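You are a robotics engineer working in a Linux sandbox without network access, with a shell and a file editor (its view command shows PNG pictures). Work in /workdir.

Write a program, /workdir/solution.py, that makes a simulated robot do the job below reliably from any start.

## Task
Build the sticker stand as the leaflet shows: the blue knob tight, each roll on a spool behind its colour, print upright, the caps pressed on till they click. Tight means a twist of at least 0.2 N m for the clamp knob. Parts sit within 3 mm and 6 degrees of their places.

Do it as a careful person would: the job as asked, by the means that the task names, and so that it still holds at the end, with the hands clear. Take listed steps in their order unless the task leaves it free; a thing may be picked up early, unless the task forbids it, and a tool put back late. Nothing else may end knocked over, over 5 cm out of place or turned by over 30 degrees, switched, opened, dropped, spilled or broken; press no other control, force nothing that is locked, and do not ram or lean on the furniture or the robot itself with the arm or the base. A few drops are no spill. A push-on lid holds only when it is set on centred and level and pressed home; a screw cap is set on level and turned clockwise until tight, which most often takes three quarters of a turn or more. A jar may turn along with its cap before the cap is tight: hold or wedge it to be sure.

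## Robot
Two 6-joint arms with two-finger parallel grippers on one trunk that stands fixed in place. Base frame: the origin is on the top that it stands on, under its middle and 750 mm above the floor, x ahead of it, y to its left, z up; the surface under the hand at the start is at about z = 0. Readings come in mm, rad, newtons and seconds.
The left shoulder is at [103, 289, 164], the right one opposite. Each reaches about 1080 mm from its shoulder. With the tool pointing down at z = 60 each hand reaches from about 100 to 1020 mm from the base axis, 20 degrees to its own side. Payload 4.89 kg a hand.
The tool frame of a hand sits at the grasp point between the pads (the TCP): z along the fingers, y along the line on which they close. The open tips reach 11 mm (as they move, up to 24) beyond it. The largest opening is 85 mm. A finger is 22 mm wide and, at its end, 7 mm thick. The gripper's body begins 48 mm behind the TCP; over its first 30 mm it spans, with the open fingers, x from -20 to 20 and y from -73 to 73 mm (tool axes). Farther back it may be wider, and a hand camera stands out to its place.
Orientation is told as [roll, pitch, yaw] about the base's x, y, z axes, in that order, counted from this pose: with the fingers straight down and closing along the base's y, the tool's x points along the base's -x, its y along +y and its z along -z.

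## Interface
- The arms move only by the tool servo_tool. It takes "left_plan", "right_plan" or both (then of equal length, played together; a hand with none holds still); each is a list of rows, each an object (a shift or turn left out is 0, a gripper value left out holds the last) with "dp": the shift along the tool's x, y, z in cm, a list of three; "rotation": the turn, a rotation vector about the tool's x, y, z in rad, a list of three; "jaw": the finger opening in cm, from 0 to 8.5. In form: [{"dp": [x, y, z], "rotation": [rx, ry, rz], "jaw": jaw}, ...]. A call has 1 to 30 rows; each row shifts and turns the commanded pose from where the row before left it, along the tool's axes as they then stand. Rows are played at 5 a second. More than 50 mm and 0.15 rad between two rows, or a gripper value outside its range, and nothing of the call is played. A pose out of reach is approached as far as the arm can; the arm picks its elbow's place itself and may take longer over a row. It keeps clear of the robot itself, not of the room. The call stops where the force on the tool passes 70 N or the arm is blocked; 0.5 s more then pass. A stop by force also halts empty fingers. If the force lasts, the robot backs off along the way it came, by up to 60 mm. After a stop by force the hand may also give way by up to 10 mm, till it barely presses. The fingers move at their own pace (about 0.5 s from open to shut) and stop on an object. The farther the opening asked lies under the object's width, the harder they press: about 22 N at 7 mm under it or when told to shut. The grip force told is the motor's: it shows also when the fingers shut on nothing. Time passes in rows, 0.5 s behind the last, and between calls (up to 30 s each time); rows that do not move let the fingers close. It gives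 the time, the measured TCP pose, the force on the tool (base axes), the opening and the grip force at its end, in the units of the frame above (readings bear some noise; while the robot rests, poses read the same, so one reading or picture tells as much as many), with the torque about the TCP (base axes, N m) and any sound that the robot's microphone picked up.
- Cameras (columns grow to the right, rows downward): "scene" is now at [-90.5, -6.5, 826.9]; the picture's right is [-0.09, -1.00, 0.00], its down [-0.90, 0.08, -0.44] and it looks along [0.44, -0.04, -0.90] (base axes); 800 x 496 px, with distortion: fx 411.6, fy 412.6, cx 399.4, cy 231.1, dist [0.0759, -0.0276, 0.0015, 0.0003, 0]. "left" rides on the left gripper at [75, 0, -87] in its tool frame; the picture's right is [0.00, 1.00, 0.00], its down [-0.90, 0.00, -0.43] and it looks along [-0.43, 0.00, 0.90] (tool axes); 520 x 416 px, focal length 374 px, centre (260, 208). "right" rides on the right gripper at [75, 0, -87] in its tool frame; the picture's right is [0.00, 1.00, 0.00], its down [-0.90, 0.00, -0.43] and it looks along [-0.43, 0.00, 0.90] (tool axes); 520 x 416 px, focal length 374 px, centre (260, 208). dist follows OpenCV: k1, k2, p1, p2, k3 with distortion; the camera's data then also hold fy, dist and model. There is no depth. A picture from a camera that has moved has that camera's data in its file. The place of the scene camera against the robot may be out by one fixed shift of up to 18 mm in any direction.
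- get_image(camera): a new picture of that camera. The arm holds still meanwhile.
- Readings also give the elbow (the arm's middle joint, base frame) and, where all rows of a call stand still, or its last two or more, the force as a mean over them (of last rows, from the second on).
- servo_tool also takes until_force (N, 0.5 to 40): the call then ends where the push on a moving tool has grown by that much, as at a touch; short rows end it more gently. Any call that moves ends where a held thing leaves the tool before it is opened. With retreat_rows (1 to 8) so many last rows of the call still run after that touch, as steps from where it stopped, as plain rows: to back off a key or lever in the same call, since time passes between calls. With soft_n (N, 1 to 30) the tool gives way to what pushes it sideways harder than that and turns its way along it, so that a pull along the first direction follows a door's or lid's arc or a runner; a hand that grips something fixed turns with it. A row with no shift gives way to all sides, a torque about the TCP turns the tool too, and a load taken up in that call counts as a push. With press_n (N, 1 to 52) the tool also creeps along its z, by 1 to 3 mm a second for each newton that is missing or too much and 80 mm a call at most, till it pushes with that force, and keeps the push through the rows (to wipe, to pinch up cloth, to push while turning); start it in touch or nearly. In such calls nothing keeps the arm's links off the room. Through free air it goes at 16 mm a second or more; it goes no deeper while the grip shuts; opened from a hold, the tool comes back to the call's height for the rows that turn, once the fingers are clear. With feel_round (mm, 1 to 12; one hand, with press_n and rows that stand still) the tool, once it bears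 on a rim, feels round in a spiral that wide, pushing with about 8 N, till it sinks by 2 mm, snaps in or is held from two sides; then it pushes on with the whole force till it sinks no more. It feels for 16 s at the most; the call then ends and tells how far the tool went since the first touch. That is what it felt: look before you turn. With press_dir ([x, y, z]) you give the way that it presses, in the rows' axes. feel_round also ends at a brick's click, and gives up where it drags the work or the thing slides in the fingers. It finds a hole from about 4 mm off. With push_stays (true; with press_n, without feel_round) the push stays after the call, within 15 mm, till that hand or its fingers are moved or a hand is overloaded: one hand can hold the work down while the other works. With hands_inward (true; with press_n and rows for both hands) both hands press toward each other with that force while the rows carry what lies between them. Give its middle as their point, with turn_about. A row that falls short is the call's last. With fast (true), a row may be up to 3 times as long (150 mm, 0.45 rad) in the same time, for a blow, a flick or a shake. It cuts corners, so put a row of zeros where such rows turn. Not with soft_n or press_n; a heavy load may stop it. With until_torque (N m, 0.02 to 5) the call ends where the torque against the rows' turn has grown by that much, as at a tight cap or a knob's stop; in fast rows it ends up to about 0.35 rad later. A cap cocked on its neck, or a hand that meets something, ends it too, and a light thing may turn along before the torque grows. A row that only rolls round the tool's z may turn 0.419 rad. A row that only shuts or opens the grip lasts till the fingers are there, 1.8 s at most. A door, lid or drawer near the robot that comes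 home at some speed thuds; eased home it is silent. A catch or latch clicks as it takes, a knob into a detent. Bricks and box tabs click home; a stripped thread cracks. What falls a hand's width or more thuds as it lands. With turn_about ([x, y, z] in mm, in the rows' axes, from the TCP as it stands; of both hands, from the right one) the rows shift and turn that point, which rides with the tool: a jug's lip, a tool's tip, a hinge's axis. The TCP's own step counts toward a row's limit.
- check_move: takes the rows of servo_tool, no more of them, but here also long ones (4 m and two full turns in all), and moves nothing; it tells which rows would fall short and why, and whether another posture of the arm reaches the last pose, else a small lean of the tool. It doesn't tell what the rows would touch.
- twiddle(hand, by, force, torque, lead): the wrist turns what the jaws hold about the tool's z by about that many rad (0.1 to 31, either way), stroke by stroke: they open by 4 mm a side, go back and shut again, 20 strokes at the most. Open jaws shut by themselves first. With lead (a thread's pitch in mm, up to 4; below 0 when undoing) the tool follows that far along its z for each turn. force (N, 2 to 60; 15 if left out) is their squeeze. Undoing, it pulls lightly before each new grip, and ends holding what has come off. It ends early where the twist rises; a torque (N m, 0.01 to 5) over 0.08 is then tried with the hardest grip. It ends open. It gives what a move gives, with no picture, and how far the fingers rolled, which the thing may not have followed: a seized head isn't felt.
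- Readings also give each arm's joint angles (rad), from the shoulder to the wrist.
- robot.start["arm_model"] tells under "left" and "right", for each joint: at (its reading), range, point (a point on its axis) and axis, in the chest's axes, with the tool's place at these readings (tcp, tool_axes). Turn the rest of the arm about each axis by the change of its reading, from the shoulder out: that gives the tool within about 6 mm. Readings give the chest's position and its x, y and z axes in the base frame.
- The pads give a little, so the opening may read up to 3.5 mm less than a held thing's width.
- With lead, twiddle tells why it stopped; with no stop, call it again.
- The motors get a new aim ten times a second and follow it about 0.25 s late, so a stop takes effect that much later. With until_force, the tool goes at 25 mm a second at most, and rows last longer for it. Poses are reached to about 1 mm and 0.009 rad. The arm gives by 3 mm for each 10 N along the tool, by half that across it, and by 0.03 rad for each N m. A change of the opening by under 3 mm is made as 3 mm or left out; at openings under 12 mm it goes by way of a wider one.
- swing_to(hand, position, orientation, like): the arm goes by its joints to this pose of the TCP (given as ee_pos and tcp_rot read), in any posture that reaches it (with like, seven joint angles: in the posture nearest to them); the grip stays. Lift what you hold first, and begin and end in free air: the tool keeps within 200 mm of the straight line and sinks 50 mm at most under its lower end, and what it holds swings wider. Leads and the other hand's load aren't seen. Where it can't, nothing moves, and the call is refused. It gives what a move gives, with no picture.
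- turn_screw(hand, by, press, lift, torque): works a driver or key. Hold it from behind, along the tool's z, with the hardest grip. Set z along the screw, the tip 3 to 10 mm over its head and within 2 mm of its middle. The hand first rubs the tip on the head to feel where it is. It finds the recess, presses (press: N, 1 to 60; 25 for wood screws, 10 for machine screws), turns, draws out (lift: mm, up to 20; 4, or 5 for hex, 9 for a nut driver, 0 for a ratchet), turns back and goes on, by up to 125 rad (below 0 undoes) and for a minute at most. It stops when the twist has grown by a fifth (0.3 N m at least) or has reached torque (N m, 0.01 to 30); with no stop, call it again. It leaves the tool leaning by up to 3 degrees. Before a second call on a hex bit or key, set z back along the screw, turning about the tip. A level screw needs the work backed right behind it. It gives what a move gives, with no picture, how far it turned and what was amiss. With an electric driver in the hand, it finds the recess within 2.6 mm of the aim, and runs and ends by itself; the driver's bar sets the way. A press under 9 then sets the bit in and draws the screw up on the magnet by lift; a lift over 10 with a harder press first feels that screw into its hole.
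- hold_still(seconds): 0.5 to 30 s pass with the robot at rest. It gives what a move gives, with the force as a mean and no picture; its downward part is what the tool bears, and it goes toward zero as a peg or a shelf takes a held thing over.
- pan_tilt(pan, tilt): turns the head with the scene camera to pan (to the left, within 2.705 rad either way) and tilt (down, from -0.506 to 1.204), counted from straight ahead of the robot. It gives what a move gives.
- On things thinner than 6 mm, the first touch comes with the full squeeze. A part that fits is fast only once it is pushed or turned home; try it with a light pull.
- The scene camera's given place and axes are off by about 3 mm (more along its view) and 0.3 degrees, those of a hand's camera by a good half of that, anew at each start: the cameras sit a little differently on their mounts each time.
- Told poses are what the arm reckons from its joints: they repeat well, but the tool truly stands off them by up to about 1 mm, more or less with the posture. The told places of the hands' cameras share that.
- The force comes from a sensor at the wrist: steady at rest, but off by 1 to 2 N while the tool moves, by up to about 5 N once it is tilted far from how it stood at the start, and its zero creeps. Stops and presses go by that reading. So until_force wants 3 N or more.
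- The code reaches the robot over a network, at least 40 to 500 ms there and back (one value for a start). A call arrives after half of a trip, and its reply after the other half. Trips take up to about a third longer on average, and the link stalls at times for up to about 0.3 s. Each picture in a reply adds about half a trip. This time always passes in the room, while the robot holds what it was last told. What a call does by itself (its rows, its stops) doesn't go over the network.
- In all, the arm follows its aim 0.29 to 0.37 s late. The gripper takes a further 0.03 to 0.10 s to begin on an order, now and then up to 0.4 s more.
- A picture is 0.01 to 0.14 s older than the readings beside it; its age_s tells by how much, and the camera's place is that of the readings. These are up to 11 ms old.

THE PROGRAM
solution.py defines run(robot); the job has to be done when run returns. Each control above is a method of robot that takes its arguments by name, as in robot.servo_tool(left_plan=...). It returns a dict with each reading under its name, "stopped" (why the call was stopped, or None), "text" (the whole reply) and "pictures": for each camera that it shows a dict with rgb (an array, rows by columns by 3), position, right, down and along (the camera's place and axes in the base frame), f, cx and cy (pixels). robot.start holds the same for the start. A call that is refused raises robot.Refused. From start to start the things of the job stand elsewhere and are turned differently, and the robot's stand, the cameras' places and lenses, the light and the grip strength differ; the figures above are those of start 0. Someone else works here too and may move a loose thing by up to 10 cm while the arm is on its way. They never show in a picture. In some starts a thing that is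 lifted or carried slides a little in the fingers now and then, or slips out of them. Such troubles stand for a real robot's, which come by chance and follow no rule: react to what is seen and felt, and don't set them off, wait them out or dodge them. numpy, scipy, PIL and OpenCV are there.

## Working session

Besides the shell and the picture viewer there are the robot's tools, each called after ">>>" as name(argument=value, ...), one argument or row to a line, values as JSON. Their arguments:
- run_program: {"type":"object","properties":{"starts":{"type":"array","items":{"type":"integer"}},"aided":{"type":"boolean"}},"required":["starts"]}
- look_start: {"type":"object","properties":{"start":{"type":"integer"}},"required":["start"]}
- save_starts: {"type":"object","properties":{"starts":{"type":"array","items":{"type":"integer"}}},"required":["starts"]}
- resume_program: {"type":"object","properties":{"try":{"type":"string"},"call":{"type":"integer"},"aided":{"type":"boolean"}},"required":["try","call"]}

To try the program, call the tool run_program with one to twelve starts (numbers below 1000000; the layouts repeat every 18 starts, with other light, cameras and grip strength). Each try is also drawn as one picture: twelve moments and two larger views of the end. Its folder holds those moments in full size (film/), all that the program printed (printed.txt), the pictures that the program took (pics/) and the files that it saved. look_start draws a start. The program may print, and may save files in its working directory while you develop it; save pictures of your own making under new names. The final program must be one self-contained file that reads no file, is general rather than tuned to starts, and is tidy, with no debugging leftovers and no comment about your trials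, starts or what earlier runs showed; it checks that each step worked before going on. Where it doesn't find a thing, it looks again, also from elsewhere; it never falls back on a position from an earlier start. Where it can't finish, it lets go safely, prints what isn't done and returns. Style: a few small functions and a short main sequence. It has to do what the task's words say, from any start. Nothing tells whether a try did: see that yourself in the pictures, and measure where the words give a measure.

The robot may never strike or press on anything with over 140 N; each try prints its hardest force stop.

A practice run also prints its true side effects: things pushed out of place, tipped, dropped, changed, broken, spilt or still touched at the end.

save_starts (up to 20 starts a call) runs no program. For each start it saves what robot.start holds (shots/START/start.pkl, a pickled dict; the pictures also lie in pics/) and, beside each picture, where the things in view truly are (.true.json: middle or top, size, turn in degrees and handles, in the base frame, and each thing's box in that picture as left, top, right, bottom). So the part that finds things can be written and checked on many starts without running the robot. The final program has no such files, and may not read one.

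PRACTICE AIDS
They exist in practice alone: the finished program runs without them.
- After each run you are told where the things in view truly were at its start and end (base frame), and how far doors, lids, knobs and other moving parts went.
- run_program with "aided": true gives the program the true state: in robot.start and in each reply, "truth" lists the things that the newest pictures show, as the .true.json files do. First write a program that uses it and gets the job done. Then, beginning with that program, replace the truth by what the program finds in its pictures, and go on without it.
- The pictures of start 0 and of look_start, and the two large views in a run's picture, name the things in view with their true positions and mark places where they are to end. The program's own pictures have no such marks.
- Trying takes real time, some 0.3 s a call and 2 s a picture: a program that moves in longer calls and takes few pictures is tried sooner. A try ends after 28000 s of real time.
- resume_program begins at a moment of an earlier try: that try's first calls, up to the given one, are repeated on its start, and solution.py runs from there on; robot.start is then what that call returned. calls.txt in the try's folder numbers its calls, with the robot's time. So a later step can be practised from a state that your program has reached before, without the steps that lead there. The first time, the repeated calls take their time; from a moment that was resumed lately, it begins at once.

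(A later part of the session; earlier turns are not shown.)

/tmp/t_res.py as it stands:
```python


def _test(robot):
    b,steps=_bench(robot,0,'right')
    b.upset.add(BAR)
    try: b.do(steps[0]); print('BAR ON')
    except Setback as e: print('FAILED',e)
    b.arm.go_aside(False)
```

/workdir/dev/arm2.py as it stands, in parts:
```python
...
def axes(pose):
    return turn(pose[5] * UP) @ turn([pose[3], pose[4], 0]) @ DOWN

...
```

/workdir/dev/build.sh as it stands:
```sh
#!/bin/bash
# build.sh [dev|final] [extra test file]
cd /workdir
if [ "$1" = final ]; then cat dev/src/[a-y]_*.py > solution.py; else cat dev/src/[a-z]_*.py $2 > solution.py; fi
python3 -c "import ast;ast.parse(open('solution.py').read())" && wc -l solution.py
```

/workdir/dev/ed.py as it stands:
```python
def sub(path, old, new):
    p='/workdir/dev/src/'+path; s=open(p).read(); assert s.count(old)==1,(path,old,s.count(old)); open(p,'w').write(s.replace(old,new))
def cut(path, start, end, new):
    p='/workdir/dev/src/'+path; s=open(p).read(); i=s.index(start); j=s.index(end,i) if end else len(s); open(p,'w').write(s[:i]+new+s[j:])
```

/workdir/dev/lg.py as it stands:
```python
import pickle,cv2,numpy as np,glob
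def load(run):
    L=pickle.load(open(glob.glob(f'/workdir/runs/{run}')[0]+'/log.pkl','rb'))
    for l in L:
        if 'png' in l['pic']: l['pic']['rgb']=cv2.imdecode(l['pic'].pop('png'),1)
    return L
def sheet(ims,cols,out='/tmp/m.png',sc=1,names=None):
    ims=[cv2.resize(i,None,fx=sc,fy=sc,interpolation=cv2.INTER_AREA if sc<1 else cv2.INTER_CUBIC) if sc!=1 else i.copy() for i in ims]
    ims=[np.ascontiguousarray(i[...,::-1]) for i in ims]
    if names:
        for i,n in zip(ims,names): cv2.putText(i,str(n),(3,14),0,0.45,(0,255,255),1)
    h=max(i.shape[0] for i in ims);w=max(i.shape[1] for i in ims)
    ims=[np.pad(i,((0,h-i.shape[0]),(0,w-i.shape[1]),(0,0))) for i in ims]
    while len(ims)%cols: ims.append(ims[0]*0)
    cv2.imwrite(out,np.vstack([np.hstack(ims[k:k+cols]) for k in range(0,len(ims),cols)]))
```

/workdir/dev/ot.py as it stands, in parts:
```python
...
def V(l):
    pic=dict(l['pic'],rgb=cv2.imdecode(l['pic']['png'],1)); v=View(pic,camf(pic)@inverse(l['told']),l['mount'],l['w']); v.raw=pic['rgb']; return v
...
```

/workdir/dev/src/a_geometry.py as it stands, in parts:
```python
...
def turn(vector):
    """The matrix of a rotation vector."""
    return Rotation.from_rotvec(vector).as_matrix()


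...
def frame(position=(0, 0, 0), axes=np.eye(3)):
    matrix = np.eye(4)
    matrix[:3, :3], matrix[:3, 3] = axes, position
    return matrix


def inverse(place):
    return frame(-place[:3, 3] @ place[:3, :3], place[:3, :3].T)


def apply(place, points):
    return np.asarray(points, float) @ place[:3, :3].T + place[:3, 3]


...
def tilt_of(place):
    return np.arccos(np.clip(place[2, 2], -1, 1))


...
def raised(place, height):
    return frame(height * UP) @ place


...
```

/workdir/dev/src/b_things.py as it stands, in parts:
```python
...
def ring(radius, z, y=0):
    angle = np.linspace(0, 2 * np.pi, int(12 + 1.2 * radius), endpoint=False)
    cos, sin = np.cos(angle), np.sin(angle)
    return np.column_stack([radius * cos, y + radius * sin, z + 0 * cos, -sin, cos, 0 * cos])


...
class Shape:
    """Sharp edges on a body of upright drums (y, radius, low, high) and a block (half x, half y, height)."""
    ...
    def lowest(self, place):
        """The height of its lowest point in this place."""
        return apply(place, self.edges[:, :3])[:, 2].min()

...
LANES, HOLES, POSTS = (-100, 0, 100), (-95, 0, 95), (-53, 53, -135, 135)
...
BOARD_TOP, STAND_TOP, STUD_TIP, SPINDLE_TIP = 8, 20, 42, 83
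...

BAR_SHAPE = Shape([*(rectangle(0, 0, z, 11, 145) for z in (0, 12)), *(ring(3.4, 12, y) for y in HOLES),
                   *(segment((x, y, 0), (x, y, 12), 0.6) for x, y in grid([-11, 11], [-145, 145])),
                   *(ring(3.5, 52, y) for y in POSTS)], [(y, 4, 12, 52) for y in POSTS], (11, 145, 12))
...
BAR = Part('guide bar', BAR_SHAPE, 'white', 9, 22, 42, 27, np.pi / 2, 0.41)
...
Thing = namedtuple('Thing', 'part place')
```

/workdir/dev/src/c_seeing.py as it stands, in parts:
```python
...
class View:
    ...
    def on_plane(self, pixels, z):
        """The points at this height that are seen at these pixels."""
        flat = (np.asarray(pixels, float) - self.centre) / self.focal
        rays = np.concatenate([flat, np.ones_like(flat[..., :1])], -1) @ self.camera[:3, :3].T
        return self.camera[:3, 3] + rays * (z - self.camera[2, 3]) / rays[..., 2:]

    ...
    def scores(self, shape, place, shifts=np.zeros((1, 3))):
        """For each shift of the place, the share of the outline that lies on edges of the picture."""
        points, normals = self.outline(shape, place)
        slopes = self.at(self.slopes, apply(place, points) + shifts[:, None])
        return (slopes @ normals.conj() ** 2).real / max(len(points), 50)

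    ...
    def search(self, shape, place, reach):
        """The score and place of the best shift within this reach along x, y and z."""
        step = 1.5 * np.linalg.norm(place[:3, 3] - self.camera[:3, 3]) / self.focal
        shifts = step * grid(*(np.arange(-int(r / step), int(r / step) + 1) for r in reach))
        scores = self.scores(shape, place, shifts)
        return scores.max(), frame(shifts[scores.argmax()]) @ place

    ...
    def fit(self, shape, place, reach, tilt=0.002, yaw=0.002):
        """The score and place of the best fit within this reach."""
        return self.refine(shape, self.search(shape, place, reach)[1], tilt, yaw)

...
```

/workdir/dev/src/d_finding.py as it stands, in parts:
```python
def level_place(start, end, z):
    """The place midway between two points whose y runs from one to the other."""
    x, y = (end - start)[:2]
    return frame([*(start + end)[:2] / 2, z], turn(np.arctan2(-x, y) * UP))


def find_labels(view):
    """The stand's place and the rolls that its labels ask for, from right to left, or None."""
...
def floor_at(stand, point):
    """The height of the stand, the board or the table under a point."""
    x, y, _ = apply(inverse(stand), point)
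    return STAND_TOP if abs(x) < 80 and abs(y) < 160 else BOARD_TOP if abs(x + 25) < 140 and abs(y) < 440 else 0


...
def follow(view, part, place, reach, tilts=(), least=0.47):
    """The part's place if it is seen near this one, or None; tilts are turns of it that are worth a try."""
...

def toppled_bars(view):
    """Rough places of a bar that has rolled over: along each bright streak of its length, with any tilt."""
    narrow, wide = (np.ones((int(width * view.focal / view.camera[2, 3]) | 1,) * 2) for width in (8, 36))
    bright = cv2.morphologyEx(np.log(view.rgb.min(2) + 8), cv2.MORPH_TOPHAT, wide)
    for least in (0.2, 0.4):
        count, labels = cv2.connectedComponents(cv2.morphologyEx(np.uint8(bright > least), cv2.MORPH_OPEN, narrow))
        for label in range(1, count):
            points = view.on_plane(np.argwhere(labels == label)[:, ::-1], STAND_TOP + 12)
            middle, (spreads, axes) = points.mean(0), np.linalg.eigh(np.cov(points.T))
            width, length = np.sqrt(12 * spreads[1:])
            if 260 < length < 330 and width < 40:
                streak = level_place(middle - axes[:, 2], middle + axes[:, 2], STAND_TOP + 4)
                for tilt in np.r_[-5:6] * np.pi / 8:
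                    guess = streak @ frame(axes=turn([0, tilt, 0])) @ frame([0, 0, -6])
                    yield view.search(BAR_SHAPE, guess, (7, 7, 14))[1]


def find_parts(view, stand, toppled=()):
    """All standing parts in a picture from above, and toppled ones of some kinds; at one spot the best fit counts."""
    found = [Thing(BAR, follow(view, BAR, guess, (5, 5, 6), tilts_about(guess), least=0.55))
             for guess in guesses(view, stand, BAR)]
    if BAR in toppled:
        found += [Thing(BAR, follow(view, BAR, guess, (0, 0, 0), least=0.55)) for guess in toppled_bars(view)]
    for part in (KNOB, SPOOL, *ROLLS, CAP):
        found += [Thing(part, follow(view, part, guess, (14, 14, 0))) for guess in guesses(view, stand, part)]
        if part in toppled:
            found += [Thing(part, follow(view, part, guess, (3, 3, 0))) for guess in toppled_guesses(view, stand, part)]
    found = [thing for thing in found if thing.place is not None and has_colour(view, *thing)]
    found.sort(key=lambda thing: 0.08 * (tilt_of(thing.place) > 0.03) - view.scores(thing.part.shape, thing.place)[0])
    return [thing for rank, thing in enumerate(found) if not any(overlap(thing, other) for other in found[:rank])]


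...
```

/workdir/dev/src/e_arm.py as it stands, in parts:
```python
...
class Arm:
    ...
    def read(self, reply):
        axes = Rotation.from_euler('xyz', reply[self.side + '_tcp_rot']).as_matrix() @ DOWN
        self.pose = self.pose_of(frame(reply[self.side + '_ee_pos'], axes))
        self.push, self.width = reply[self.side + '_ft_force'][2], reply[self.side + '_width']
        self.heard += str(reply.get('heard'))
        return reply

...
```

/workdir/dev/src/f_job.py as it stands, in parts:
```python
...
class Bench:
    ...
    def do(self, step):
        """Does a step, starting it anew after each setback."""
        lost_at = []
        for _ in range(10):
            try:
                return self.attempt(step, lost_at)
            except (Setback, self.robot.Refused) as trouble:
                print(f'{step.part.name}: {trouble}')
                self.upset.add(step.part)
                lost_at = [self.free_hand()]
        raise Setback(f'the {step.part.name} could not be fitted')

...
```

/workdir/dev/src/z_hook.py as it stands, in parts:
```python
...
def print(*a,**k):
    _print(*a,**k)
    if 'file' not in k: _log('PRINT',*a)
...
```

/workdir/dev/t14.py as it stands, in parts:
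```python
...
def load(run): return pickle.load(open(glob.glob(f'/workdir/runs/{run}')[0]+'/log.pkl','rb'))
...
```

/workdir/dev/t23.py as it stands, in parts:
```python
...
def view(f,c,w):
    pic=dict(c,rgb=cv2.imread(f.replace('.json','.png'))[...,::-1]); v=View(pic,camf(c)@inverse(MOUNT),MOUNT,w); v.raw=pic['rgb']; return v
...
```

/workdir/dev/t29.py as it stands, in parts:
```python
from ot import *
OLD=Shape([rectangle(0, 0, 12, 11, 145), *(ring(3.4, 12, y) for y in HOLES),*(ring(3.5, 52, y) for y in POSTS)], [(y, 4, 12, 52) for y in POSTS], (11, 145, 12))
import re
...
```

>>> run_program(
  starts=[2010,2011,2012,2013,2014,2015,2016,2017],
)

```text
start 2010: the program ran to its end; ended at 176 s after 106 calls; force stops 0; side effects: none; picture: runs/053_start2010/film.png
truly, at the start (base frame, mm): roll spool middle [360.0, 150.0, 32.0], turned -90.0 degrees; red sticker roll middle [365.0, -420.0, 28.0], turned -90.0 degrees; roll spool middle [235.0, 155.0, 32.0], turned -90.0 degrees; yellow sticker roll middle [285.0, -325.0, 28.0], turned -90.0 degrees; roll spool middle [300.0, 260.0, 32.0], turned -90.0 degrees; green sticker roll middle [380.0, -325.0, 28.0], turned -90.0 degrees; guide bar middle [188.0, -90.0, 34.0], turned -90.0 degrees; spindle cap middle [200.0, -325.0, 19.0], turned -90.0 degrees; spindle cap middle [205.0, -400.0, 19.0], turned -90.0 degrees; spindle cap middle [280.0, -415.0, 19.0], turned -90.0 degrees; clamp knob middle [200.0, 245.0, 17.0], turned -90.0 degrees; leaflet middle [545.0, -90.0, 133.0], turned -90.0 degrees; sticker stand base middle [320.0, -90.0, 45.0], turned -90.0 degrees; sticker kit board middle [295.0, -90.0, 19.0], turned -90.0 degrees
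truly, at the end (base frame, mm): roll spool middle [360.0, 150.0, 32.0], turned -90.0 degrees; red sticker roll middle [365.0, -420.0, 28.0], turned -90.0 degrees; roll spool middle [235.0, 155.0, 32.0], turned -90.0 degrees; yellow sticker roll middle [285.0, -325.0, 28.0], turned -90.0 degrees; roll spool middle [300.0, 260.0, 32.0], turned -90.0 degrees; green sticker roll middle [380.0, -325.0, 28.0], turned -90.0 degrees; guide bar middle [265.0, -89.0, 46.0], turned -90.0 degrees; spindle cap middle [200.0, -325.0, 19.0], turned -90.0 degrees; spindle cap middle [205.0, -400.0, 19.0], turned -90.0 degrees; spindle cap middle [280.0, -415.0, 19.0], turned -90.0 degrees; clamp knob middle [200.0, 245.0, 17.0], turned -90.0 degrees; leaflet middle [545.0, -90.0, 133.0], turned -90.0 degrees; sticker stand base middle [320.0, -90.0, 45.0], turned -90.0 degrees; sticker kit board middle [295.0, -90.0, 19.0], turned -90.0 degrees
guide bar: DROP at -82
guide bar: it has to be set down and gripped anew
BAR ON

start 2011: the program ran to its end; ended at 121 s after 76 calls; force stops 0; side effects: none; picture: runs/053_start2011/film.png
truly, at the start (base frame, mm): roll spool middle [374.0, 152.0, 32.0], turned -99.0 degrees; red sticker roll middle [365.0, -420.0, 28.0], turned -90.0 degrees; roll spool middle [235.0, 155.0, 32.0], turned -90.0 degrees; yellow sticker roll middle [285.0, -325.0, 28.0], turned -90.0 degrees; roll spool middle [300.0, 260.0, 32.0], turned -90.0 degrees; green sticker roll middle [380.0, -325.0, 28.0], turned -90.0 degrees; guide bar middle [188.0, -90.0, 34.0], turned -90.0 degrees; spindle cap middle [200.0, -325.0, 19.0], turned -90.0 degrees; spindle cap middle [205.0, -400.0, 19.0], turned -90.0 degrees; spindle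 cap middle [280.0, -415.0, 19.0], turned -90.0 degrees; clamp knob middle [200.0, 245.0, 17.0], turned -90.0 degrees; leaflet middle [547.0, 10.0, 133.0], turned -90.0 degrees; sticker stand base middle [320.0, -90.0, 45.0], turned -90.0 degrees; sticker kit board middle [295.0, -90.0, 19.0], turned -90.0 degrees
truly, at the end (base frame, mm): roll spool middle [374.0, 152.0, 32.0], turned -99.0 degrees; red sticker roll middle [365.0, -420.0, 28.0], turned -90.0 degrees; roll spool middle [235.0, 155.0, 32.0], turned -90.0 degrees; yellow sticker roll middle [285.0, -325.0, 28.0], turned -90.0 degrees; roll spool middle [300.0, 260.0, 32.0], turned -90.0 degrees; green sticker roll middle [380.0, -325.0, 28.0], turned -90.0 degrees; guide bar middle [265.0, -89.0, 46.0], turned -90.0 degrees; spindle cap middle [200.0, -325.0, 19.0], turned -90.0 degrees; spindle cap middle [205.0, -400.0, 19.0], turned -90.0 degrees; spindle cap middle [280.0, -415.0, 19.0], turned -90.0 degrees; clamp knob middle [200.0, 245.0, 17.0], turned -90.0 degrees; sticker stand base middle [320.0, -90.0, 45.0], turned -90.0 degrees; sticker kit board middle [295.0, -90.0, 19.0], turned -90.0 degrees; leaflet middle [547.0, 10.0, 133.0], turned -90.0 degrees
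guide bar: DROP at -69
BAR ON

start 2012: the program ran to its end; ended at 87 s after 65 calls; force stops 0; side effects: none; picture: runs/053_start2012/film.png
truly, at the start (base frame, mm): roll spool middle [360.0, 250.0, 32.0], turned -90.0 degrees; red sticker roll middle [365.0, -320.0, 28.0], turned -90.0 degrees; roll spool middle [235.0, 255.0, 32.0], turned -90.0 degrees; yellow sticker roll middle [285.0, -225.0, 28.0], turned -90.0 degrees; roll spool middle [300.0, 360.0, 32.0], turned -90.0 degrees; green sticker roll middle [380.0, -225.0, 28.0], turned -90.0 degrees; guide bar middle [188.0, 10.0, 34.0], turned -90.0 degrees; spindle cap middle [200.0, -225.0, 19.0], turned -90.0 degrees; spindle cap middle [205.0, -300.0, 19.0], turned -90.0 degrees; spindle cap middle [280.0, -315.0, 19.0], turned -90.0 degrees; leaflet middle [545.0, 10.0, 133.0], turned -90.0 degrees; sticker stand base middle [320.0, 10.0, 45.0], turned -90.0 degrees; sticker kit board middle [295.0, 10.0, 19.0], turned -90.0 degrees
truly, at the end (base frame, mm): roll spool middle [360.0, 250.0, 32.0], turned -90.0 degrees; red sticker roll middle [365.0, -320.0, 28.0], turned -90.0 degrees; roll spool middle [235.0, 255.0, 32.0], turned -90.0 degrees; yellow sticker roll middle [285.0, -225.0, 28.0], turned -90.0 degrees; roll spool middle [300.0, 360.0, 32.0], turned -90.0 degrees; green sticker roll middle [380.0, -225.0, 28.0], turned -90.0 degrees; guide bar middle [265.0, 9.0, 46.0], turned -90.0 degrees; spindle cap middle [200.0, -225.0, 19.0], turned -90.0 degrees; spindle cap middle [205.0, -300.0, 19.0], turned -90.0 degrees; spindle cap middle [280.0, -315.0, 19.0], turned -90.0 degrees; clamp knob middle [187.0, 337.0, 17.0], turned -62.0 degrees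; leaflet middle [545.0, 10.0, 133.0], turned -90.0 degrees; sticker stand base middle [320.0, 10.0, 45.0], turned -90.0 degrees; sticker kit board middle [295.0, 10.0, 19.0], turned -90.0 degrees
guide bar: DROP at -57
BAR ON

start 2013: the program ran to its end; ended at 486 s after 255 calls; force stops 1, the hardest at 71 N; side effects: none; picture: runs/053_start2013/film.png
truly, at the start (base frame, mm): roll spool middle [360.0, 150.0, 32.0], turned -90.0 degrees; red sticker roll middle [370.0, -436.0, 28.0], turned -2.0 degrees; roll spool middle [235.0, 155.0, 32.0], turned -90.0 degrees; yellow sticker roll middle [285.0, -325.0, 28.0], turned -90.0 degrees; roll spool middle [300.0, 260.0, 32.0], turned -90.0 degrees; green sticker roll middle [380.0, -325.0, 28.0], turned -90.0 degrees; guide bar middle [188.0, -90.0, 34.0], turned -90.0 degrees; spindle cap middle [200.0, -325.0, 19.0], turned -90.0 degrees; spindle cap middle [205.0, -400.0, 19.0], turned -90.0 degrees; spindle cap middle [289.0, -414.0, 19.0], turned 52.0 degrees; clamp knob middle [194.0, 237.0, 17.0], turned -4.0 degrees; leaflet middle [545.0, -90.0, 133.0], turned -90.0 degrees; sticker stand base middle [320.0, -90.0, 45.0], turned -90.0 degrees; sticker kit board middle [295.0, -90.0, 19.0], turned -90.0 degrees
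truly, at the end (base frame, mm): roll spool middle [360.0, 150.0, 32.0], turned -90.0 degrees; red sticker roll middle [370.0, -436.0, 28.0], turned -2.0 degrees; roll spool middle [235.0, 155.0, 32.0], turned -90.0 degrees; yellow sticker roll middle [285.0, -325.0, 28.0], turned -90.0 degrees; roll spool middle [300.0, 260.0, 32.0], turned -90.0 degrees; green sticker roll middle [380.0, -325.0, 28.0], turned -90.0 degrees; guide bar middle [228.0, -91.0, 23.0], turned -90.0 degrees; spindle cap middle [200.0, -325.0, 19.0], turned -90.0 degrees; spindle cap middle [205.0, -400.0, 19.0], turned -90.0 degrees; spindle cap middle [289.0, -414.0, 19.0], turned 52.0 degrees; clamp knob middle [194.0, 237.0, 17.0], turned -4.0 degrees; leaflet middle [545.0, -90.0, 133.0], turned -90.0 degrees; sticker stand base middle [320.0, -90.0, 45.0], turned -90.0 degrees; sticker kit board middle [295.0, -90.0, 19.0], turned -90.0 degrees
guide bar: DROP at -56
guide bar: the fingers missed it
guide bar: it is not where it was
guide bar: it is not where it was
guide bar: it has to be set down and gripped anew
guide bar: it slipped out of the fingers
guide bar: there is no way to grip it
guide bar: the fingers met something
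guide bar: there is no way to grip it
guide bar: the fingers met something
FAILED the guide bar could not be fitted

start 2014: the program ran to its end; ended at 161 s after 110 calls; force stops 0; side effects: none; picture: runs/053_start2014/film.png
truly, at the start (base frame, mm): roll spool middle [360.0, 200.0, 32.0], turned -90.0 degrees; red sticker roll middle [377.0, -366.0, 28.0], turned 35.0 degrees; roll spool middle [235.0, 205.0, 32.0], turned -90.0 degrees; yellow sticker roll middle [285.0, -275.0, 28.0], turned -90.0 degrees; roll spool middle [300.0, 310.0, 32.0], turned -90.0 degrees; green sticker roll middle [380.0, -275.0, 28.0], turned -90.0 degrees; guide bar middle [105.0, -6.0, 26.0], turned -94.0 degrees; spindle cap middle [200.0, -275.0, 19.0], turned -90.0 degrees; spindle cap middle [280.0, -365.0, 19.0], turned -90.0 degrees; clamp knob middle [200.0, 295.0, 17.0], turned -90.0 degrees
truly, at the end (base frame, mm): roll spool middle [360.0, 200.0, 32.0], turned -90.0 degrees; red sticker roll middle [377.0, -366.0, 28.0], turned 35.0 degrees; roll spool middle [235.0, 205.0, 32.0], turned -90.0 degrees; yellow sticker roll middle [285.0, -275.0, 28.0], turned -90.0 degrees; roll spool middle [300.0, 310.0, 32.0], turned -90.0 degrees; green sticker roll middle [380.0, -275.0, 28.0], turned -90.0 degrees; guide bar middle [264.0, -40.0, 46.0], turned -90.0 degrees; spindle cap middle [200.0, -275.0, 19.0], turned -90.0 degrees; spindle cap middle [205.0, -350.0, 19.0], turned -90.0 degrees; spindle cap middle [280.0, -365.0, 19.0], turned -90.0 degrees; clamp knob middle [200.0, 295.0, 17.0], turned -90.0 degrees; leaflet middle [545.0, -40.0, 133.0], turned -90.0 degrees; sticker stand base middle [320.0, -40.0, 45.0],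 turned -90.0 degrees; sticker kit board middle [295.0, -40.0, 19.0], turned -90.0 degrees
guide bar: DROP at -63
guide bar: it has to be set down and gripped anew
BAR ON

start 2015: the program ran to its end; ended at 134 s after 76 calls; force stops 0; side effects: none; picture: runs/053_start2015/film.png
truly, at the start (base frame, mm): roll spool middle [360.0, 200.0, 32.0], turned -90.0 degrees; red sticker roll middle [365.0, -370.0, 28.0], turned -90.0 degrees; roll spool middle [235.0, 205.0, 32.0], turned -90.0 degrees; yellow sticker roll middle [276.0, -287.0, 28.0], turned 103.0 degrees; roll spool middle [300.0, 310.0, 32.0], turned -90.0 degrees; green sticker roll middle [374.0, -268.0, 28.0], turned -169.0 degrees; guide bar middle [115.0, -21.0, 26.0], turned -94.0 degrees; spindle cap middle [200.0, -275.0, 19.0], turned -90.0 degrees; spindle cap middle [205.0, -350.0, 19.0], turned -90.0 degrees; spindle cap middle [267.0, -378.0, 19.0], turned 32.0 degrees; leaflet middle [545.0, -40.0, 133.0], turned -90.0 degrees; sticker stand base middle [320.0, -40.0, 45.0], turned -90.0 degrees; sticker kit board middle [295.0, -40.0, 19.0], turned -90.0 degrees
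truly, at the end (base frame, mm): roll spool middle [360.0, 200.0, 32.0], turned -90.0 degrees; red sticker roll middle [365.0, -370.0, 28.0], turned -90.0 degrees; roll spool middle [235.0, 205.0, 32.0], turned -90.0 degrees; yellow sticker roll middle [276.0, -287.0, 28.0], turned 103.0 degrees; roll spool middle [300.0, 310.0, 32.0], turned -90.0 degrees; green sticker roll middle [374.0, -268.0, 28.0], turned -169.0 degrees; guide bar middle [266.0, -39.0, 46.0], turned -90.0 degrees; spindle cap middle [200.0, -275.0, 19.0], turned -90.0 degrees; spindle cap middle [205.0, -350.0, 19.0], turned -90.0 degrees; spindle cap middle [267.0, -378.0, 19.0], turned 32.0 degrees; clamp knob middle [184.0, 299.0, 17.0], turned -77.0 degrees; leaflet middle [545.0, -40.0, 133.0], turned -90.0 degrees; sticker stand base middle [320.0, -40.0, 45.0], turned -90.0 degrees; sticker kit board middle [295.0, -40.0, 19.0], turned -90.0 degrees
guide bar: DROP at -69
BAR ON

start 2016: the program ran to its end; ended at 220 s after 129 calls; force stops 0; side effects: none; picture: runs/053_start2016/film.png
truly, at the start (base frame, mm): roll spool middle [360.0, 200.0, 32.0], turned -90.0 degrees; red sticker roll middle [365.0, -370.0, 28.0], turned -90.0 degrees; roll spool middle [235.0, 205.0, 32.0], turned -90.0 degrees; yellow sticker roll middle [285.0, -275.0, 28.0], turned -90.0 degrees; roll spool middle [300.0, 310.0, 32.0], turned -90.0 degrees; green sticker roll middle [380.0, -275.0, 28.0], turned -90.0 degrees; guide bar middle [188.0, -40.0, 34.0], turned -90.0 degrees; spindle cap middle [200.0, -275.0, 19.0], turned -90.0 degrees; spindle cap middle [205.0, -350.0, 19.0], turned -90.0 degrees; spindle cap middle [280.0, -365.0, 19.0], turned -90.0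 degrees; clamp knob middle [200.0, 295.0, 17.0], turned -90.0 degrees; leaflet middle [545.0, -40.0, 133.0], turned -90.0 degrees; sticker stand base middle [320.0, -40.0, 45.0], turned -90.0 degrees; sticker kit board middle [295.0, -40.0, 19.0], turned -90.0 degrees
truly, at the end (base frame, mm): roll spool middle [360.0, 200.0, 32.0], turned -90.0 degrees; red sticker roll middle [365.0, -370.0, 28.0], turned -90.0 degrees; roll spool middle [235.0, 205.0, 32.0], turned -90.0 degrees; yellow sticker roll middle [285.0, -275.0, 28.0], turned -90.0 degrees; roll spool middle [300.0, 310.0, 32.0], turned -90.0 degrees; green sticker roll middle [380.0, -275.0, 28.0], turned -90.0 degrees; guide bar middle [265.0, -41.0, 46.0], turned -90.0 degrees; spindle cap middle [200.0, -275.0, 19.0], turned -90.0 degrees; spindle cap middle [205.0, -350.0, 19.0], turned -90.0 degrees; spindle cap middle [280.0, -365.0, 19.0], turned -90.0 degrees; clamp knob middle [200.0, 295.0, 17.0], turned -90.0 degrees; leaflet middle [545.0, -40.0, 133.0], turned -90.0 degrees; sticker stand base middle [320.0, -40.0, 45.0], turned -90.0 degrees; sticker kit board middle [295.0, -40.0, 19.0], turned -90.0 degrees
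guide bar: DROP at -79
guide bar: the fingers met something
guide bar: it has to be set down and gripped anew
BAR ON

start 2017: the program ran to its end; ended at 121 s after 76 calls; force stops 0; side effects: none; picture: runs/053_start2017/film.png
truly, at the start (base frame, mm): roll spool middle [360.0, 200.0, 32.0], turned -90.0 degrees; red sticker roll middle [365.0, -370.0, 28.0], turned -90.0 degrees; roll spool middle [235.0, 205.0, 32.0], turned -90.0 degrees; yellow sticker roll middle [285.0, -275.0, 28.0], turned -90.0 degrees; roll spool middle [300.0, 310.0, 32.0], turned -90.0 degrees; green sticker roll middle [380.0, -275.0, 28.0], turned -90.0 degrees; guide bar middle [188.0, -40.0, 34.0], turned -90.0 degrees; spindle cap middle [200.0, -275.0, 19.0], turned -90.0 degrees; spindle cap middle [205.0, -350.0, 19.0], turned -90.0 degrees; spindle cap middle [280.0, -365.0, 19.0], turned -90.0 degrees; clamp knob middle [200.0, 295.0, 17.0], turned -90.0 degrees; leaflet middle [545.0, -40.0, 133.0], turned -90.0 degrees; sticker stand base middle [320.0, -40.0, 45.0], turned -90.0 degrees; sticker kit board middle [295.0, -40.0, 19.0], turned -90.0 degrees
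truly, at the end (base frame, mm): roll spool middle [360.0, 200.0, 32.0], turned -90.0 degrees; red sticker roll middle [365.0, -370.0, 28.0], turned -90.0 degrees; roll spool middle [235.0, 205.0, 32.0], turned -90.0 degrees; yellow sticker roll middle [285.0, -275.0, 28.0], turned -90.0 degrees; roll spool middle [300.0, 310.0, 32.0], turned -90.0 degrees; green sticker roll middle [380.0, -275.0, 28.0], turned -90.0 degrees; guide bar middle [265.0, -41.0, 46.0], turned -90.0 degrees; spindle cap middle [200.0, -275.0, 19.0], turned -90.0 degrees; spindle cap middle [205.0, -350.0, 19.0], turned -90.0 degrees; spindle cap middle [280.0, -365.0, 19.0], turned -90.0 degrees; clamp knob middle [200.0, 295.0, 17.0], turned -90.0 degrees; leaflet middle [545.0, -40.0, 133.0], turned -90.0 degrees; sticker stand base middle [320.0, -40.0, 45.0], turned -90.0 degrees; sticker kit board middle [295.0, -40.0, 19.0], turned -90.0 degrees
guide bar: DROP at -75
BAR ON
```

```bash
cd /workdir/dev; ./build.sh final; cp -r src old/src_053; cd ..; sed -n '/DROP/,$p' runs/053_start2013/log.txt | grep -v "unreach\|jaw\|^look.*survey\|stand \[\|== FIT\|LOST \[26\|find_stand\|look_at_stand" | grep -v " go .* 1[345][05]\. \| go .* [12]80\. " | sed 's/  */ /g' | cut -c1-190 | head -60; cd dev; cat > t33.py <<'E'
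from ot import *
L=pickle.load(open(f'/workdir/runs/{sys.argv[1]}/log.pkl','rb'))
L=[l for l in L[8:] if 'reach_for' in l['tag'] or 'pick' in l['tag'] or (l['pose'][2]<200 and 'survey' in l['tag'])][:int(sys.argv[2])]
sheet([(255*(V(l).raw/255.)**.7).astype(np.uint8)[::-1,::-1] for l in L],5,sc=.58,names=[f"{l['i']} {l['tag'][4:]}" for l in L])
E
python3 t33.py 053_start2013 15
```

```text
1038 solution.py
PRINT guide bar: DROP at -56
[70.7] r go [263.17 -89.69 139.97 0. 0. 1.57] = None -> [263.2 -90. 140.1 0. -0. 1.57] f [-0.2, 0.0, -0.2] w 41.6 
[72.0] r go [263.17 -89.69 139.97 0. 0. 1.57] = None -> [263.4 -89.8 139.9 0. 0. 1.57] f [0.2, 0.0, -0.4] w 41.6 
 survey [264. -90.] {} yello[ 285 -324 7] cap[ 200 -325 7] guide[233 -88 27]t85h-180 spool[235 155 9]t6h-34
 survey [233. -88.] {'height': 180} guide[234 -89 28]t90h-180
look 12 _lk reach_for
 follow guide bar OK [230.75 -91.68 37.59] tilt 113.1 yaw -3.6 d [-3.49 -3.13 9.96] score 0.63
[113.0] r probe [172.72 -37.99 78.34 0. -0.5 -0.01] ('step', 10) = False -> [172.9 -38. 78.1 0. -0.5 -0.01] f [0.6, 0.4, 0.9] w 30.4 
[115.9] r probe [194.3 -38.25 38.85 0. -0.5 -0.01] ('step', 10) = False -> [194.3 -37.9 38.8 0. -0.5 -0.01] f [0.7, 0.3, 0.9] w 30.4 
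look 13 _lk pick
 follow guide bar OK [232.09 -89.7 33.28] tilt 111.8 yaw -1.7 d [ 1.34 1.98 -4.32] score 0.51
PRINT guide bar: the fingers missed it
[122.8] r go [172.72 -37.99 78.34 0. -0.5 -0.01] = None -> [173.3 -38. 77.9 0. -0.5 -0.01] f [0.7, 0.0, 0.6] w 30.1 stops so far: 1, the hardest at 71 N
 survey [192. -38.] {} spool[234 156 7] guide[235 -88 28]t94h-180
 survey [235. -88.] {'height': 180} guide[235 -90 27]t89h-180
look 18 _lk reach_for
 follow guide bar OK [225.7 -95.87 41.49] tilt 108.8 yaw -3.7 d [-8.82 -6.3 14.03] score 0.46
[161.7] r probe [165.86 -42.14 86.14 -0. -0.5 -0.01] ('step', 10) = False -> [165.5 -41.8 85.8 -0. -0.5 -0.02] f [0.8, 0.3, 0.6] w 30.4 stops so far: 1, the hardest at 71 N
[164.6] r probe [187.43 -42.4 46.65 -0. -0.5 -0.01] ('step', 10) = False -> [187.2 -41.6 46.7 0. -0.5 -0.02] f [0.7, 0.2, 0.4] w 30.4 stops so far: 1, the hardest at 71 N
look 19 _lk pick
 follow guide bar LOST [225.3 -92.65 37.45] tilt 107.8 yaw -2.7 d [-0.41 3.21 -4.04] score 0.33
PRINT guide bar: it is not where it was
[168.4] r go [165.86 -42.14 86.14 -0. -0.5 -0.01] = None -> [166. -42.3 86.2 -0. -0.5 -0.02] f [0.8, 0.4, -0.1] w 30.4 stops so far: 1, the hardest at 71 N
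 survey [187. -42.] {} spool[234 157 7] guide[235 -88 28]t95h-180
 survey [235. -88.] {'height': 180} guide[234 -89 27]t89h-180
look 24 _lk reach_for
 follow guide bar LOST [233.18 -95.9 18.03] tilt 96.4 yaw -0.6 d [-1.17 -6.4 -8.61] score 0.41
PRINT guide bar: it is not where it was
[203.2] r go [150.5 -36.56 174.47 -0. -0.5 0. ] = None -> [149.8 -36.9 173.9 -0. -0.5 0.01] f [1.4, -0.1, -0.1] w 85.1 stops so far: 1, the hardest at 71 N
[204.5] r go [150.5 -36.56 174.47 -0. -0.5 0. ] = None -> [149.9 -36.8 174.7 -0. -0.5 0.01] f [1.3, -0.3, 0.3] w 85.1 stops so far: 1, the hardest at 71 N
 survey [172. -36.] {} spool[235 156 8]
 survey [234. -89.] {} yello[ 285 -323 8] spool[235 157 7] cap[ 200 -325 7] guide[235 -90 29]t90h-180
 survey [235. -90.] {'height': 180} guide[235 -89 28]t90h-180
look 30 _lk reach_for
 follow guide bar OK [232.91 -91.1 36.5 ] tilt 113.8 yaw -5.6 d [-1.83 -1.84 8.21] score 0.70
[246.8] r probe [176.23 -37.06 75.26 0. -0.5 -0.02] ('step', 10) = False -> [176.6 -37.3 75.5 0. -0.5 -0.02] f [1.1, -0.1, 0.1] w 30.4 stops so far: 1, the hardest at 71 N
[249.7] r probe [197.8 -37.46 35.77 0. -0.5 -0.02] ('step', 10) = False -> [197.9 -37.4 35.3 -0. -0.5 -0.02] f [1.2, -0.1, 0.4] w 30.4 stops so far: 1, the hardest at 71 N
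look 31 _lk pick
 follow guide bar OK [235.94 -91.31 32.28] tilt 113.9 yaw -2.2 d [ 3.03 -0.21 -4.21] score 0.53
PRINT guide bar: it has to be set down and gripped anew
[255.1] r go [197.8 -37.46 88.29 0. -0.5 -0.02] 25 = None -> [197.9 -37.5 88.6 0. -0.5 -0.02] f [1.6, 0.1, -2.1] w 8.0 stops so far: 1, the hardest at 71 N
[258.2] r go [195.01 -37.07 88.29 0. 0.8 0. ] 25 = None -> [195.5 -37.1 88.7 0. 0.79 -0. ] f [-1.0, -0.3, -2.1] w 8.0 stops so far: 1, the hardest at 71 N
[259.7] r probe [195.01 -37.07 80.01 0. 0.8 0. ] ('step', 10) = False -> [194.5 -37.5 79.8 -0.01 0.8 -0. ] f [-0.7, -0.7, -0.7] w 8.0 stops so far: 1, the hardest at 71 N
[262.4] r probe [195.01 -37.07 10. 0. 0.8 0. ] ('step', 4) = True -> [194.1 -37.3 55.5 -0.02 0.8 -0.02] f [-1.8, 0.2, 0.7] w 8.0 stops so far: 1, the hardest at 71 N | stopped in row 9 (righ
[265.4] r go [227.29 -37.07 86.85 0. 0.8 0. ] = None -> [226.7 -37.6 87.1 -0. 0.8 -0. ] f [-1.1, 0.1, 0.2] w 30.1 stops so far: 1, the hardest at 71 N
 survey [194. -37.] {} spool[234 157 6] guide[199 -89 11]
 survey [199. -89.] {'height': 180} guide[199 -90 9]
look 36 _lk reach_for
 follow guide bar OK [198.97 -90.02 8.07] tilt 0.0 yaw -3.2 d [-0.34 0.19 -0.79] score 0.86
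[303.8] r probe [198.97 -90.02 80.07 0. 0. 1.52] ('step', 10) = False -> [198.9 -89.9 80.1 -0. -0. 1.51] f [0.1, 0.4, 0.4] w 41.9 stops so far: 1, the hardest at 71 N
[306.7] r probe [198.97 -90.02 35.07 0. 0. 1.52] ('step', 10) = False -> [198.8 -90.2 35.4 -0. -0. 1.51] f [0.5, -0.4, 0.6] w 41.9 stops so far: 1, the hardest at 71 N
look 37 _lk pick
 follow guide bar OK [199. -90.62 8.26] tilt 0.9 yaw -3.1 d [ 0.03 -0.6 0.18] score 0.94
[310.9] r go [198.97 -90.02 96.25 0. 0. 1.52] 25 = None -> [198.6 -90.3 97.3 -0. -0. 1.51] f [0.4, -0.2, -2.6] w 22.1 stops so far: 1, the hardest at 71 N
[312.7] r go [264.12 -89.69 96.25 -0. -0.02 1.57] 25 = RAISED -> [264.7 -90. 96. 0. -0.02 1.57] f [0.0, -0.2, -0.2] w 0.0 stops so far: 1, the hardest at 71 N | stopped in row 3 (right hand)
PRINT guide bar: it slipped out of the fingers
[315.8] r go [264.79 -90.86 140.99 0. -0.02 1.57] = None -> [264.3 -91.4 140.8 0. -0.02 1.57] f [-0.1, 0.2, 0.0] w 41.6 stops so far: 1, the hardest at 71 N
[317.1] r go [264.79 -90.86 140.99 0. -0.02 1.57] = None -> [264.4 -91.3 140.8 0. -0.02 1.57] f [0.2, -0.1, -0.3] w 41.6 stops so far: 1, the hardest at 71 N
 survey [265. -90.] {} yello[ 285 -324 8] cap[ 200 -325 6] spool[235 154 7] guide[245 -84 12]t86h180
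 survey [245. -84.] {'height': 180} guide[235 -83 17]t90h-0
```

View /tmp/m.png

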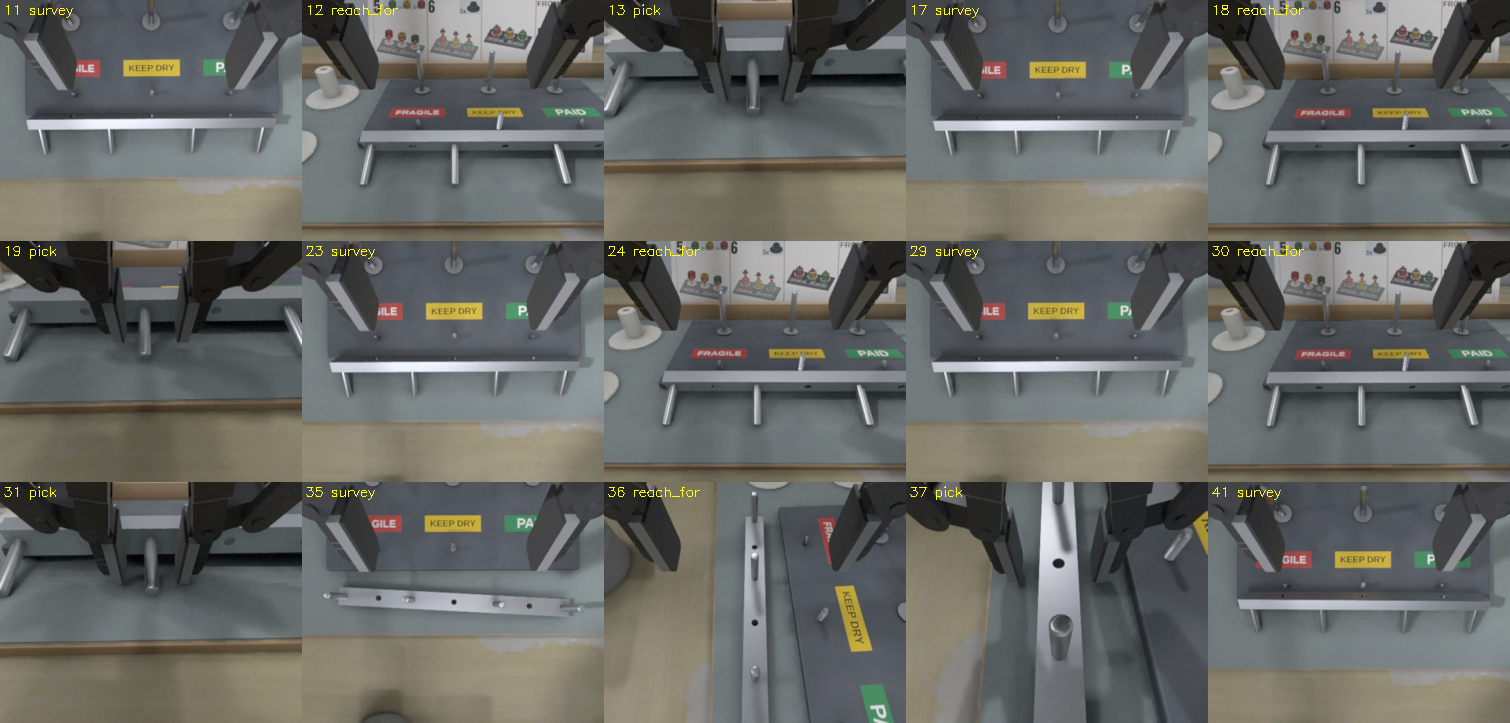

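```bash
cd /workdir/dev; grep -m1 -B1 -A1 "stops so far" ../runs/053_start2013/log.txt | sed 's/  */ /g' | cut -c1-260; cat > /tmp/fix.py <<'E'
from ed import sub
import glob,re
def where(s): return [f.split('/')[-1] for f in glob.glob('/workdir/dev/src/[a-y]*.py') if s in open(f).read()][0]
def S(a,b): sub(where(a),a,b)
t=open('/workdir/dev/src/'+where('def toppled_bars')).read()
old=t[t.index('def toppled_bars'):t.index('def find_parts')]
S(old,'''def streaks(view):
    """Level places along the bright streaks that are as long as the bar."""
    narrow, wide = (np.ones((int(width * view.focal / view.camera[2, 3]) | 1,) * 2) for width in (8, 36))
    bright = cv2.morphologyEx(np.log(view.rgb.min(2) + 8), cv2.MORPH_TOPHAT, wide)
    for least in (0.2, 0.4):
        count, labels = cv2.connectedComponents(cv2.morphologyEx(np.uint8(bright > least), cv2.MORPH_OPEN, narrow))
        for label in range(1, count):
            points = view.on_plane(np.argwhere(labels == label)[:, ::-1], STAND_TOP + 12)
            middle, (spreads, axes) = points.mean(0), np.linalg.eigh(np.cov(points.T))
            width, length = np.sqrt(12 * spreads[1:])
            if 260 < length < 330 and width < 40:
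                yield level_place(middle - axes[:, 2], middle + axes[:, 2], middle[2])


def toppled_bars(view, stand):
    """The likeliest places of a bar that has rolled over and rests on what is beside or under a streak."""
    for streak in streaks(view):
        floors, fits = {floor_at(stand, apply(streak, [x, 0, 0])) for x in (-30, 30)}, []
        for floor, tilt in product(floors, np.r_[-11:12] * np.pi / 16):
            place = streak @ frame(axes=turn([0, tilt, 0])) @ frame([0, 0, -6])
            place = raised(place, stand[2, 3] + floor - BAR_SHAPE.lowest(place))
            fits.append(view.search(BAR_SHAPE, place, (8, 8, 2.5)))
        yield from (place for _, place in sorted(fits, key=lambda fit: -fit[0])[:3])


''')
S('''        found += [Thing(BAR, follow(view, BAR, guess, (0, 0, 0), least=0.55)) for guess in toppled_bars(view)]
''','''        found += [Thing(BAR, follow(view, BAR, guess, (0, 0, 0), least=0.55)) for guess in toppled_bars(view, stand)]
''')
E
PYTHONPATH=. python3 /tmp/fix.py; cat > t32.py <<'E'
from ot import *
for d,idx in [('053_start2013',[10,11,17,40,41]),('052_start2002',[5,6,12]),('051_start2005',[5,6]),('053_start2016',[10,11]),('053_start2014',[10,11]),('053_start2010',[10,11])]+[(f'050_start{s}',[8]) for s in (2002,2003,2004,2007,2001)]:
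    L=pickle.load(open(f'/workdir/runs/{d}/log.pkl','rb')); stand=find_labels(V(L[1]))[0]
    for i in idx:
        v=V(L[i]); t=time.time(); T=[x for x in find_parts(v,stand,{BAR}) if x.part is BAR and x.place[0,3]<420]
        print(d[-4:],i,int(L[i]['pose'][2]),f'{time.time()-t:.1f}s',' | '.join(f'{v.scores(BAR_SHAPE,p)[0]:.2f} {apply(p,[0,0,26]).round().astype(int)} t{np.degrees(tilt_of(p)):.0f} low{BAR_SHAPE.lowest(p):.0f}' for _,p in T))
E
python3 t32.py
```

```text
 follow guide bar OK [232.09 -89.7 33.28] tilt 111.8 yaw -1.7 d [ 1.34 1.98 -4.32] score 0.51
[118.5] r jaw 0 = None -> [192.5 -38.2 42.2 0. -0.5 -0.01] f [-1.5, -0.4, 3.4] w 0.0 stops so far: 1, the hardest at 71 N | stopped in row 1 (right hand): the force on the tool passed its limit at 71 N (the readings are from after the stop); the commanded pose
== FIT guide bar (-55, 0, 20) RAISED
2013 10 280 3.7s 0.70 [207 -89  30] t85 low16
2013 11 179 2.6s 0.67 [208 -90  27] t90 low15
2013 17 180 2.6s 0.67 [209 -89  28] t89 low17
2013 40 280 3.1s 0.66 [219 -87  20] t86 low4
2013 41 180 2.5s 0.65 [261 -84  17] t90 low4
2002 5 280 3.2s 0.71 [226 -89  19] t119 low2
2002 6 139 4.4s 0.69 [225 -90  33] t116 low19
2002 12 140 2.9s 0.83 [177 -92  34] t0 low8
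2005 5 280 3.2s 0.75 [207 -39  20] t85 low3
2005 6 139 4.4s 0.79 [208 -41  18] t92 low6
2016 10 280 4.0s 0.77 [208 -42  19] t90 low7
2016 11 180 3.8s 0.77 [208 -40  19] t91 low7
2014 10 280 3.2s 0.76 [204 -39  21] t83 low2
2014 11 179 3.6s 0.78 [205 -41  19] t91 low7
2010 10 280 4.3s 0.77 [202 -94  18] t89 low3
2010 11 180 3.7s 0.79 [203 -94  18] t91 low5
2002 8 280 3.7s 0.69 [225 -91  23] t118 low6
2003 8 280 3.8s 0.74 [196 -40  21] t84 low6
2004 8 279 4.0s 0.78 [202 -44  21] t85 low3
2007 8 280 4.8s 0.76 [201 -39  21] t86 low2
2001 8 280 4.9s 0.80 [241 -39  46] t0 low20
```

```bash
cd /workdir/dev; cat > /tmp/fix.py <<'E'
from ed import sub
import glob,re
def where(s): return [f.split('/')[-1] for f in glob.glob('/workdir/dev/src/[a-y]*.py') if s in open(f).read()][0]
def S(a,b): sub(where(a),a,b)
t=open('/workdir/dev/src/'+where('def toppled_bars')).read()
old=t[t.index('def toppled_bars'):t.index('def find_parts')]
S(old,'''def toppled_bar(view, stand):
    """The place, if any, of a bar that has rolled over and rests along a streak; its posts tell how far it rolled."""
    fits = []
    for streak, tilt in product(streaks(view), np.r_[-11:12] * np.pi / 16):
        place = streak @ frame(axes=turn([0, tilt, 0])) @ frame([0, 0, -6])
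        for floor in {floor_at(stand, apply(streak, [x, 0, 0])) for x in (-30, 30)}:
            score, found = view.search(BAR_SHAPE, raised(place, floor - BAR_SHAPE.lowest(place)), (8, 8, 2.5))
            fits.append((score + view.search(POSTS_SHAPE, found, (2, 2, 0))[0], found))
    if fits:
        return follow(view, BAR, max(fits, key=lambda fit: fit[0])[1], (0, 0, 0), least=0.55)


''')
S('''        found += [Thing(BAR, follow(view, BAR, guess, (0, 0, 0), least=0.55)) for guess in toppled_bars(view, stand)]
''','''        found.append(Thing(BAR, toppled_bar(view, stand)))
''')
S('''                   *(ring(3.5, 52, y) for y in POSTS)], [(y, 4, 12, 52) for y in POSTS], (11, 145, 12))''','''                   POSTS_SHAPE.edges], POSTS_SHAPE.drums, (11, 145, 12))''')
S('''BAR_SHAPE = Shape(''','''POSTS_SHAPE = Shape([ring(3.5, 52, y) for y in POSTS], [(y, 4, 12, 52) for y in POSTS])
BAR_SHAPE = Shape(''')
E
PYTHONPATH=. python3 /tmp/fix.py; python3 t32.py
```

```text
2013 10 280 3.4s 
2013 11 179 2.5s 0.63 [214 -88  21] t112 low7
2013 17 180 2.6s 0.61 [214 -89  21] t112 low6
2013 40 280 3.1s 
2013 41 180 2.4s 0.64 [228 -87  20] t118 low2
2002 5 280 3.0s 
2002 6 139 4.5s 0.71 [226 -87  22] t118 low6
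2002 12 140 2.8s 0.83 [177 -92  34] t0 low8
2005 5 280 3.2s 0.76 [207 -39  20] t85 low3
2005 6 139 4.6s 0.79 [208 -41  18] t92 low6
2016 10 280 4.0s 0.78 [208 -43  20] t90 low3
2016 11 180 3.8s 0.76 [208 -40  19] t91 low7
2014 10 280 3.2s 0.76 [205 -39  19] t87 low2
2014 11 179 3.9s 0.78 [205 -41  19] t91 low7
2010 10 280 4.3s 0.77 [202 -94  18] t89 low3
2010 11 180 4.0s 0.79 [203 -94  18] t91 low5
2002 8 280 4.1s 
2003 8 280 3.8s 0.74 [196 -40  21] t84 low6
2004 8 279 4.4s 0.78 [202 -43  21] t85 low3
2007 8 280 4.5s 0.76 [201 -39  21] t86 low1
2001 8 280 4.8s 0.80 [241 -39  46] t0 low20
```

```bash
cd /workdir/dev; cat > t34.py <<'E'
from ot import *
for d,i in [('053_start2013',10),('053_start2013',40),('052_start2002',5),('050_start2002',8),('053_start2013',11),('053_start2013',41)]:
    L=pickle.load(open(f'/workdir/runs/{d}/log.pkl','rb')); stand=find_labels(V(L[1]))[0]; view=V(L[i]); fits=[]
    for streak, tilt in product(streaks(view), np.r_[-11:12] * np.pi / 16):
        place = streak @ frame(axes=turn([0, tilt, 0])) @ frame([0, 0, -6])
        for floor in {floor_at(stand, apply(streak, [x, 0, 0])) for x in (-30, 30)}:
            score, found = view.search(BAR_SHAPE, raised(place, floor - BAR_SHAPE.lowest(place)), (8, 8, 2.5))
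            fits.append((score,view.search(POSTS_SHAPE, found, (2, 2, 0))[0], found))
    fits.sort(key=lambda f:-f[0]-f[1])
    print(d[-4:],i,' | '.join(f'{a:.2f}+{b:.2f} {apply(p,[0,0,26]).round().astype(int)} t{np.degrees(tilt_of(p)):.0f}' for a,b,p in fits[:4]))
E
python3 t34.py
```

```text
2013 10 0.55+0.55 [427 -83  38] t23 | 0.64+0.29 [213 -89  21] t112 | 0.85+0.04 [469 -39  23] t112 | 0.66+0.22 [207 -89  30] t90
2013 40 0.49+0.54 [431 -87  36] t23 | 0.52+0.32 [399 -83  47] t23 | 0.58+0.25 [229 -89  24] t124 | 0.49+0.31 [407 -89  27] t23
2002 5 0.55+0.42 [427   3  27] t23 | 0.50+0.42 [424   1  35] t23 | 0.58+0.34 [227 -87  25] t124 | 0.58+0.31 [225 -87  20] t112
2002 8 0.53+0.54 [431 -88  36] t23 | 0.46+0.47 [429 -95  38] t23 | 0.60+0.31 [226 -87  27] t124 | 0.59+0.31 [224 -88  20] t112
2013 11 0.63+0.36 [214 -87  21] t112 | 0.65+0.24 [208 -84  20] t90 | 0.66+0.22 [208 -88  29] t90 | 0.50+0.34 [218 -90  39] t124
2013 41 0.55+0.34 [228 -87  20] t112 | 0.65+0.17 [221 -85  21] t90 | 0.47+0.35 [231 -89  39] t124 | 0.52+0.29 [230 -89  23] t124
```

```bash
cd /workdir/dev; cat > /tmp/fix.py <<'E'
from ed import sub
import glob,re
def where(s): return [f.split('/')[-1] for f in glob.glob('/workdir/dev/src/[a-y]*.py') if s in open(f).read()][0]
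def S(a,b): sub(where(a),a,b)
S('''def streaks(view):
    """Level places along the bright streaks that are as long as the bar."""''','''def streaks(view, stand):
    """Level places along the bright streaks, short of the board's rail, that are as long as the bar."""''')
S('''and width < 40:''','''and width < 40 and apply(inverse(stand), middle)[0] < 70:''')
S('''product(streaks(view),''','''product(streaks(view, stand),''')
S('''        for _ in range(10):
            try:''','''        for _ in range(12):
            try:''')
E
PYTHONPATH=. python3 /tmp/fix.py; python3 t32.py | head -7; ./build.sh dev /tmp/t_res.py; grep -n get_image ../runs/053_start2013/calls.txt | sed -n '9p;39p'
```

```text
2013 10 280 2.4s 0.66 [214 -90  22] t112 low3
2013 11 179 2.7s 0.63 [214 -88  21] t112 low7
2013 17 180 2.7s 0.61 [214 -89  21] t112 low6
2013 40 280 2.5s 0.65 [228 -91  23] t118 low5
2013 41 180 2.5s 0.64 [228 -87  20] t118 low2
2002 5 280 2.4s 0.60 [226 -85  28] t118 low10
2002 6 139 4.2s 0.71 [226 -87  22] t118 low6
1137 solution.py
44:44 78.3 s get_image
172:172 323.6 s get_image
```

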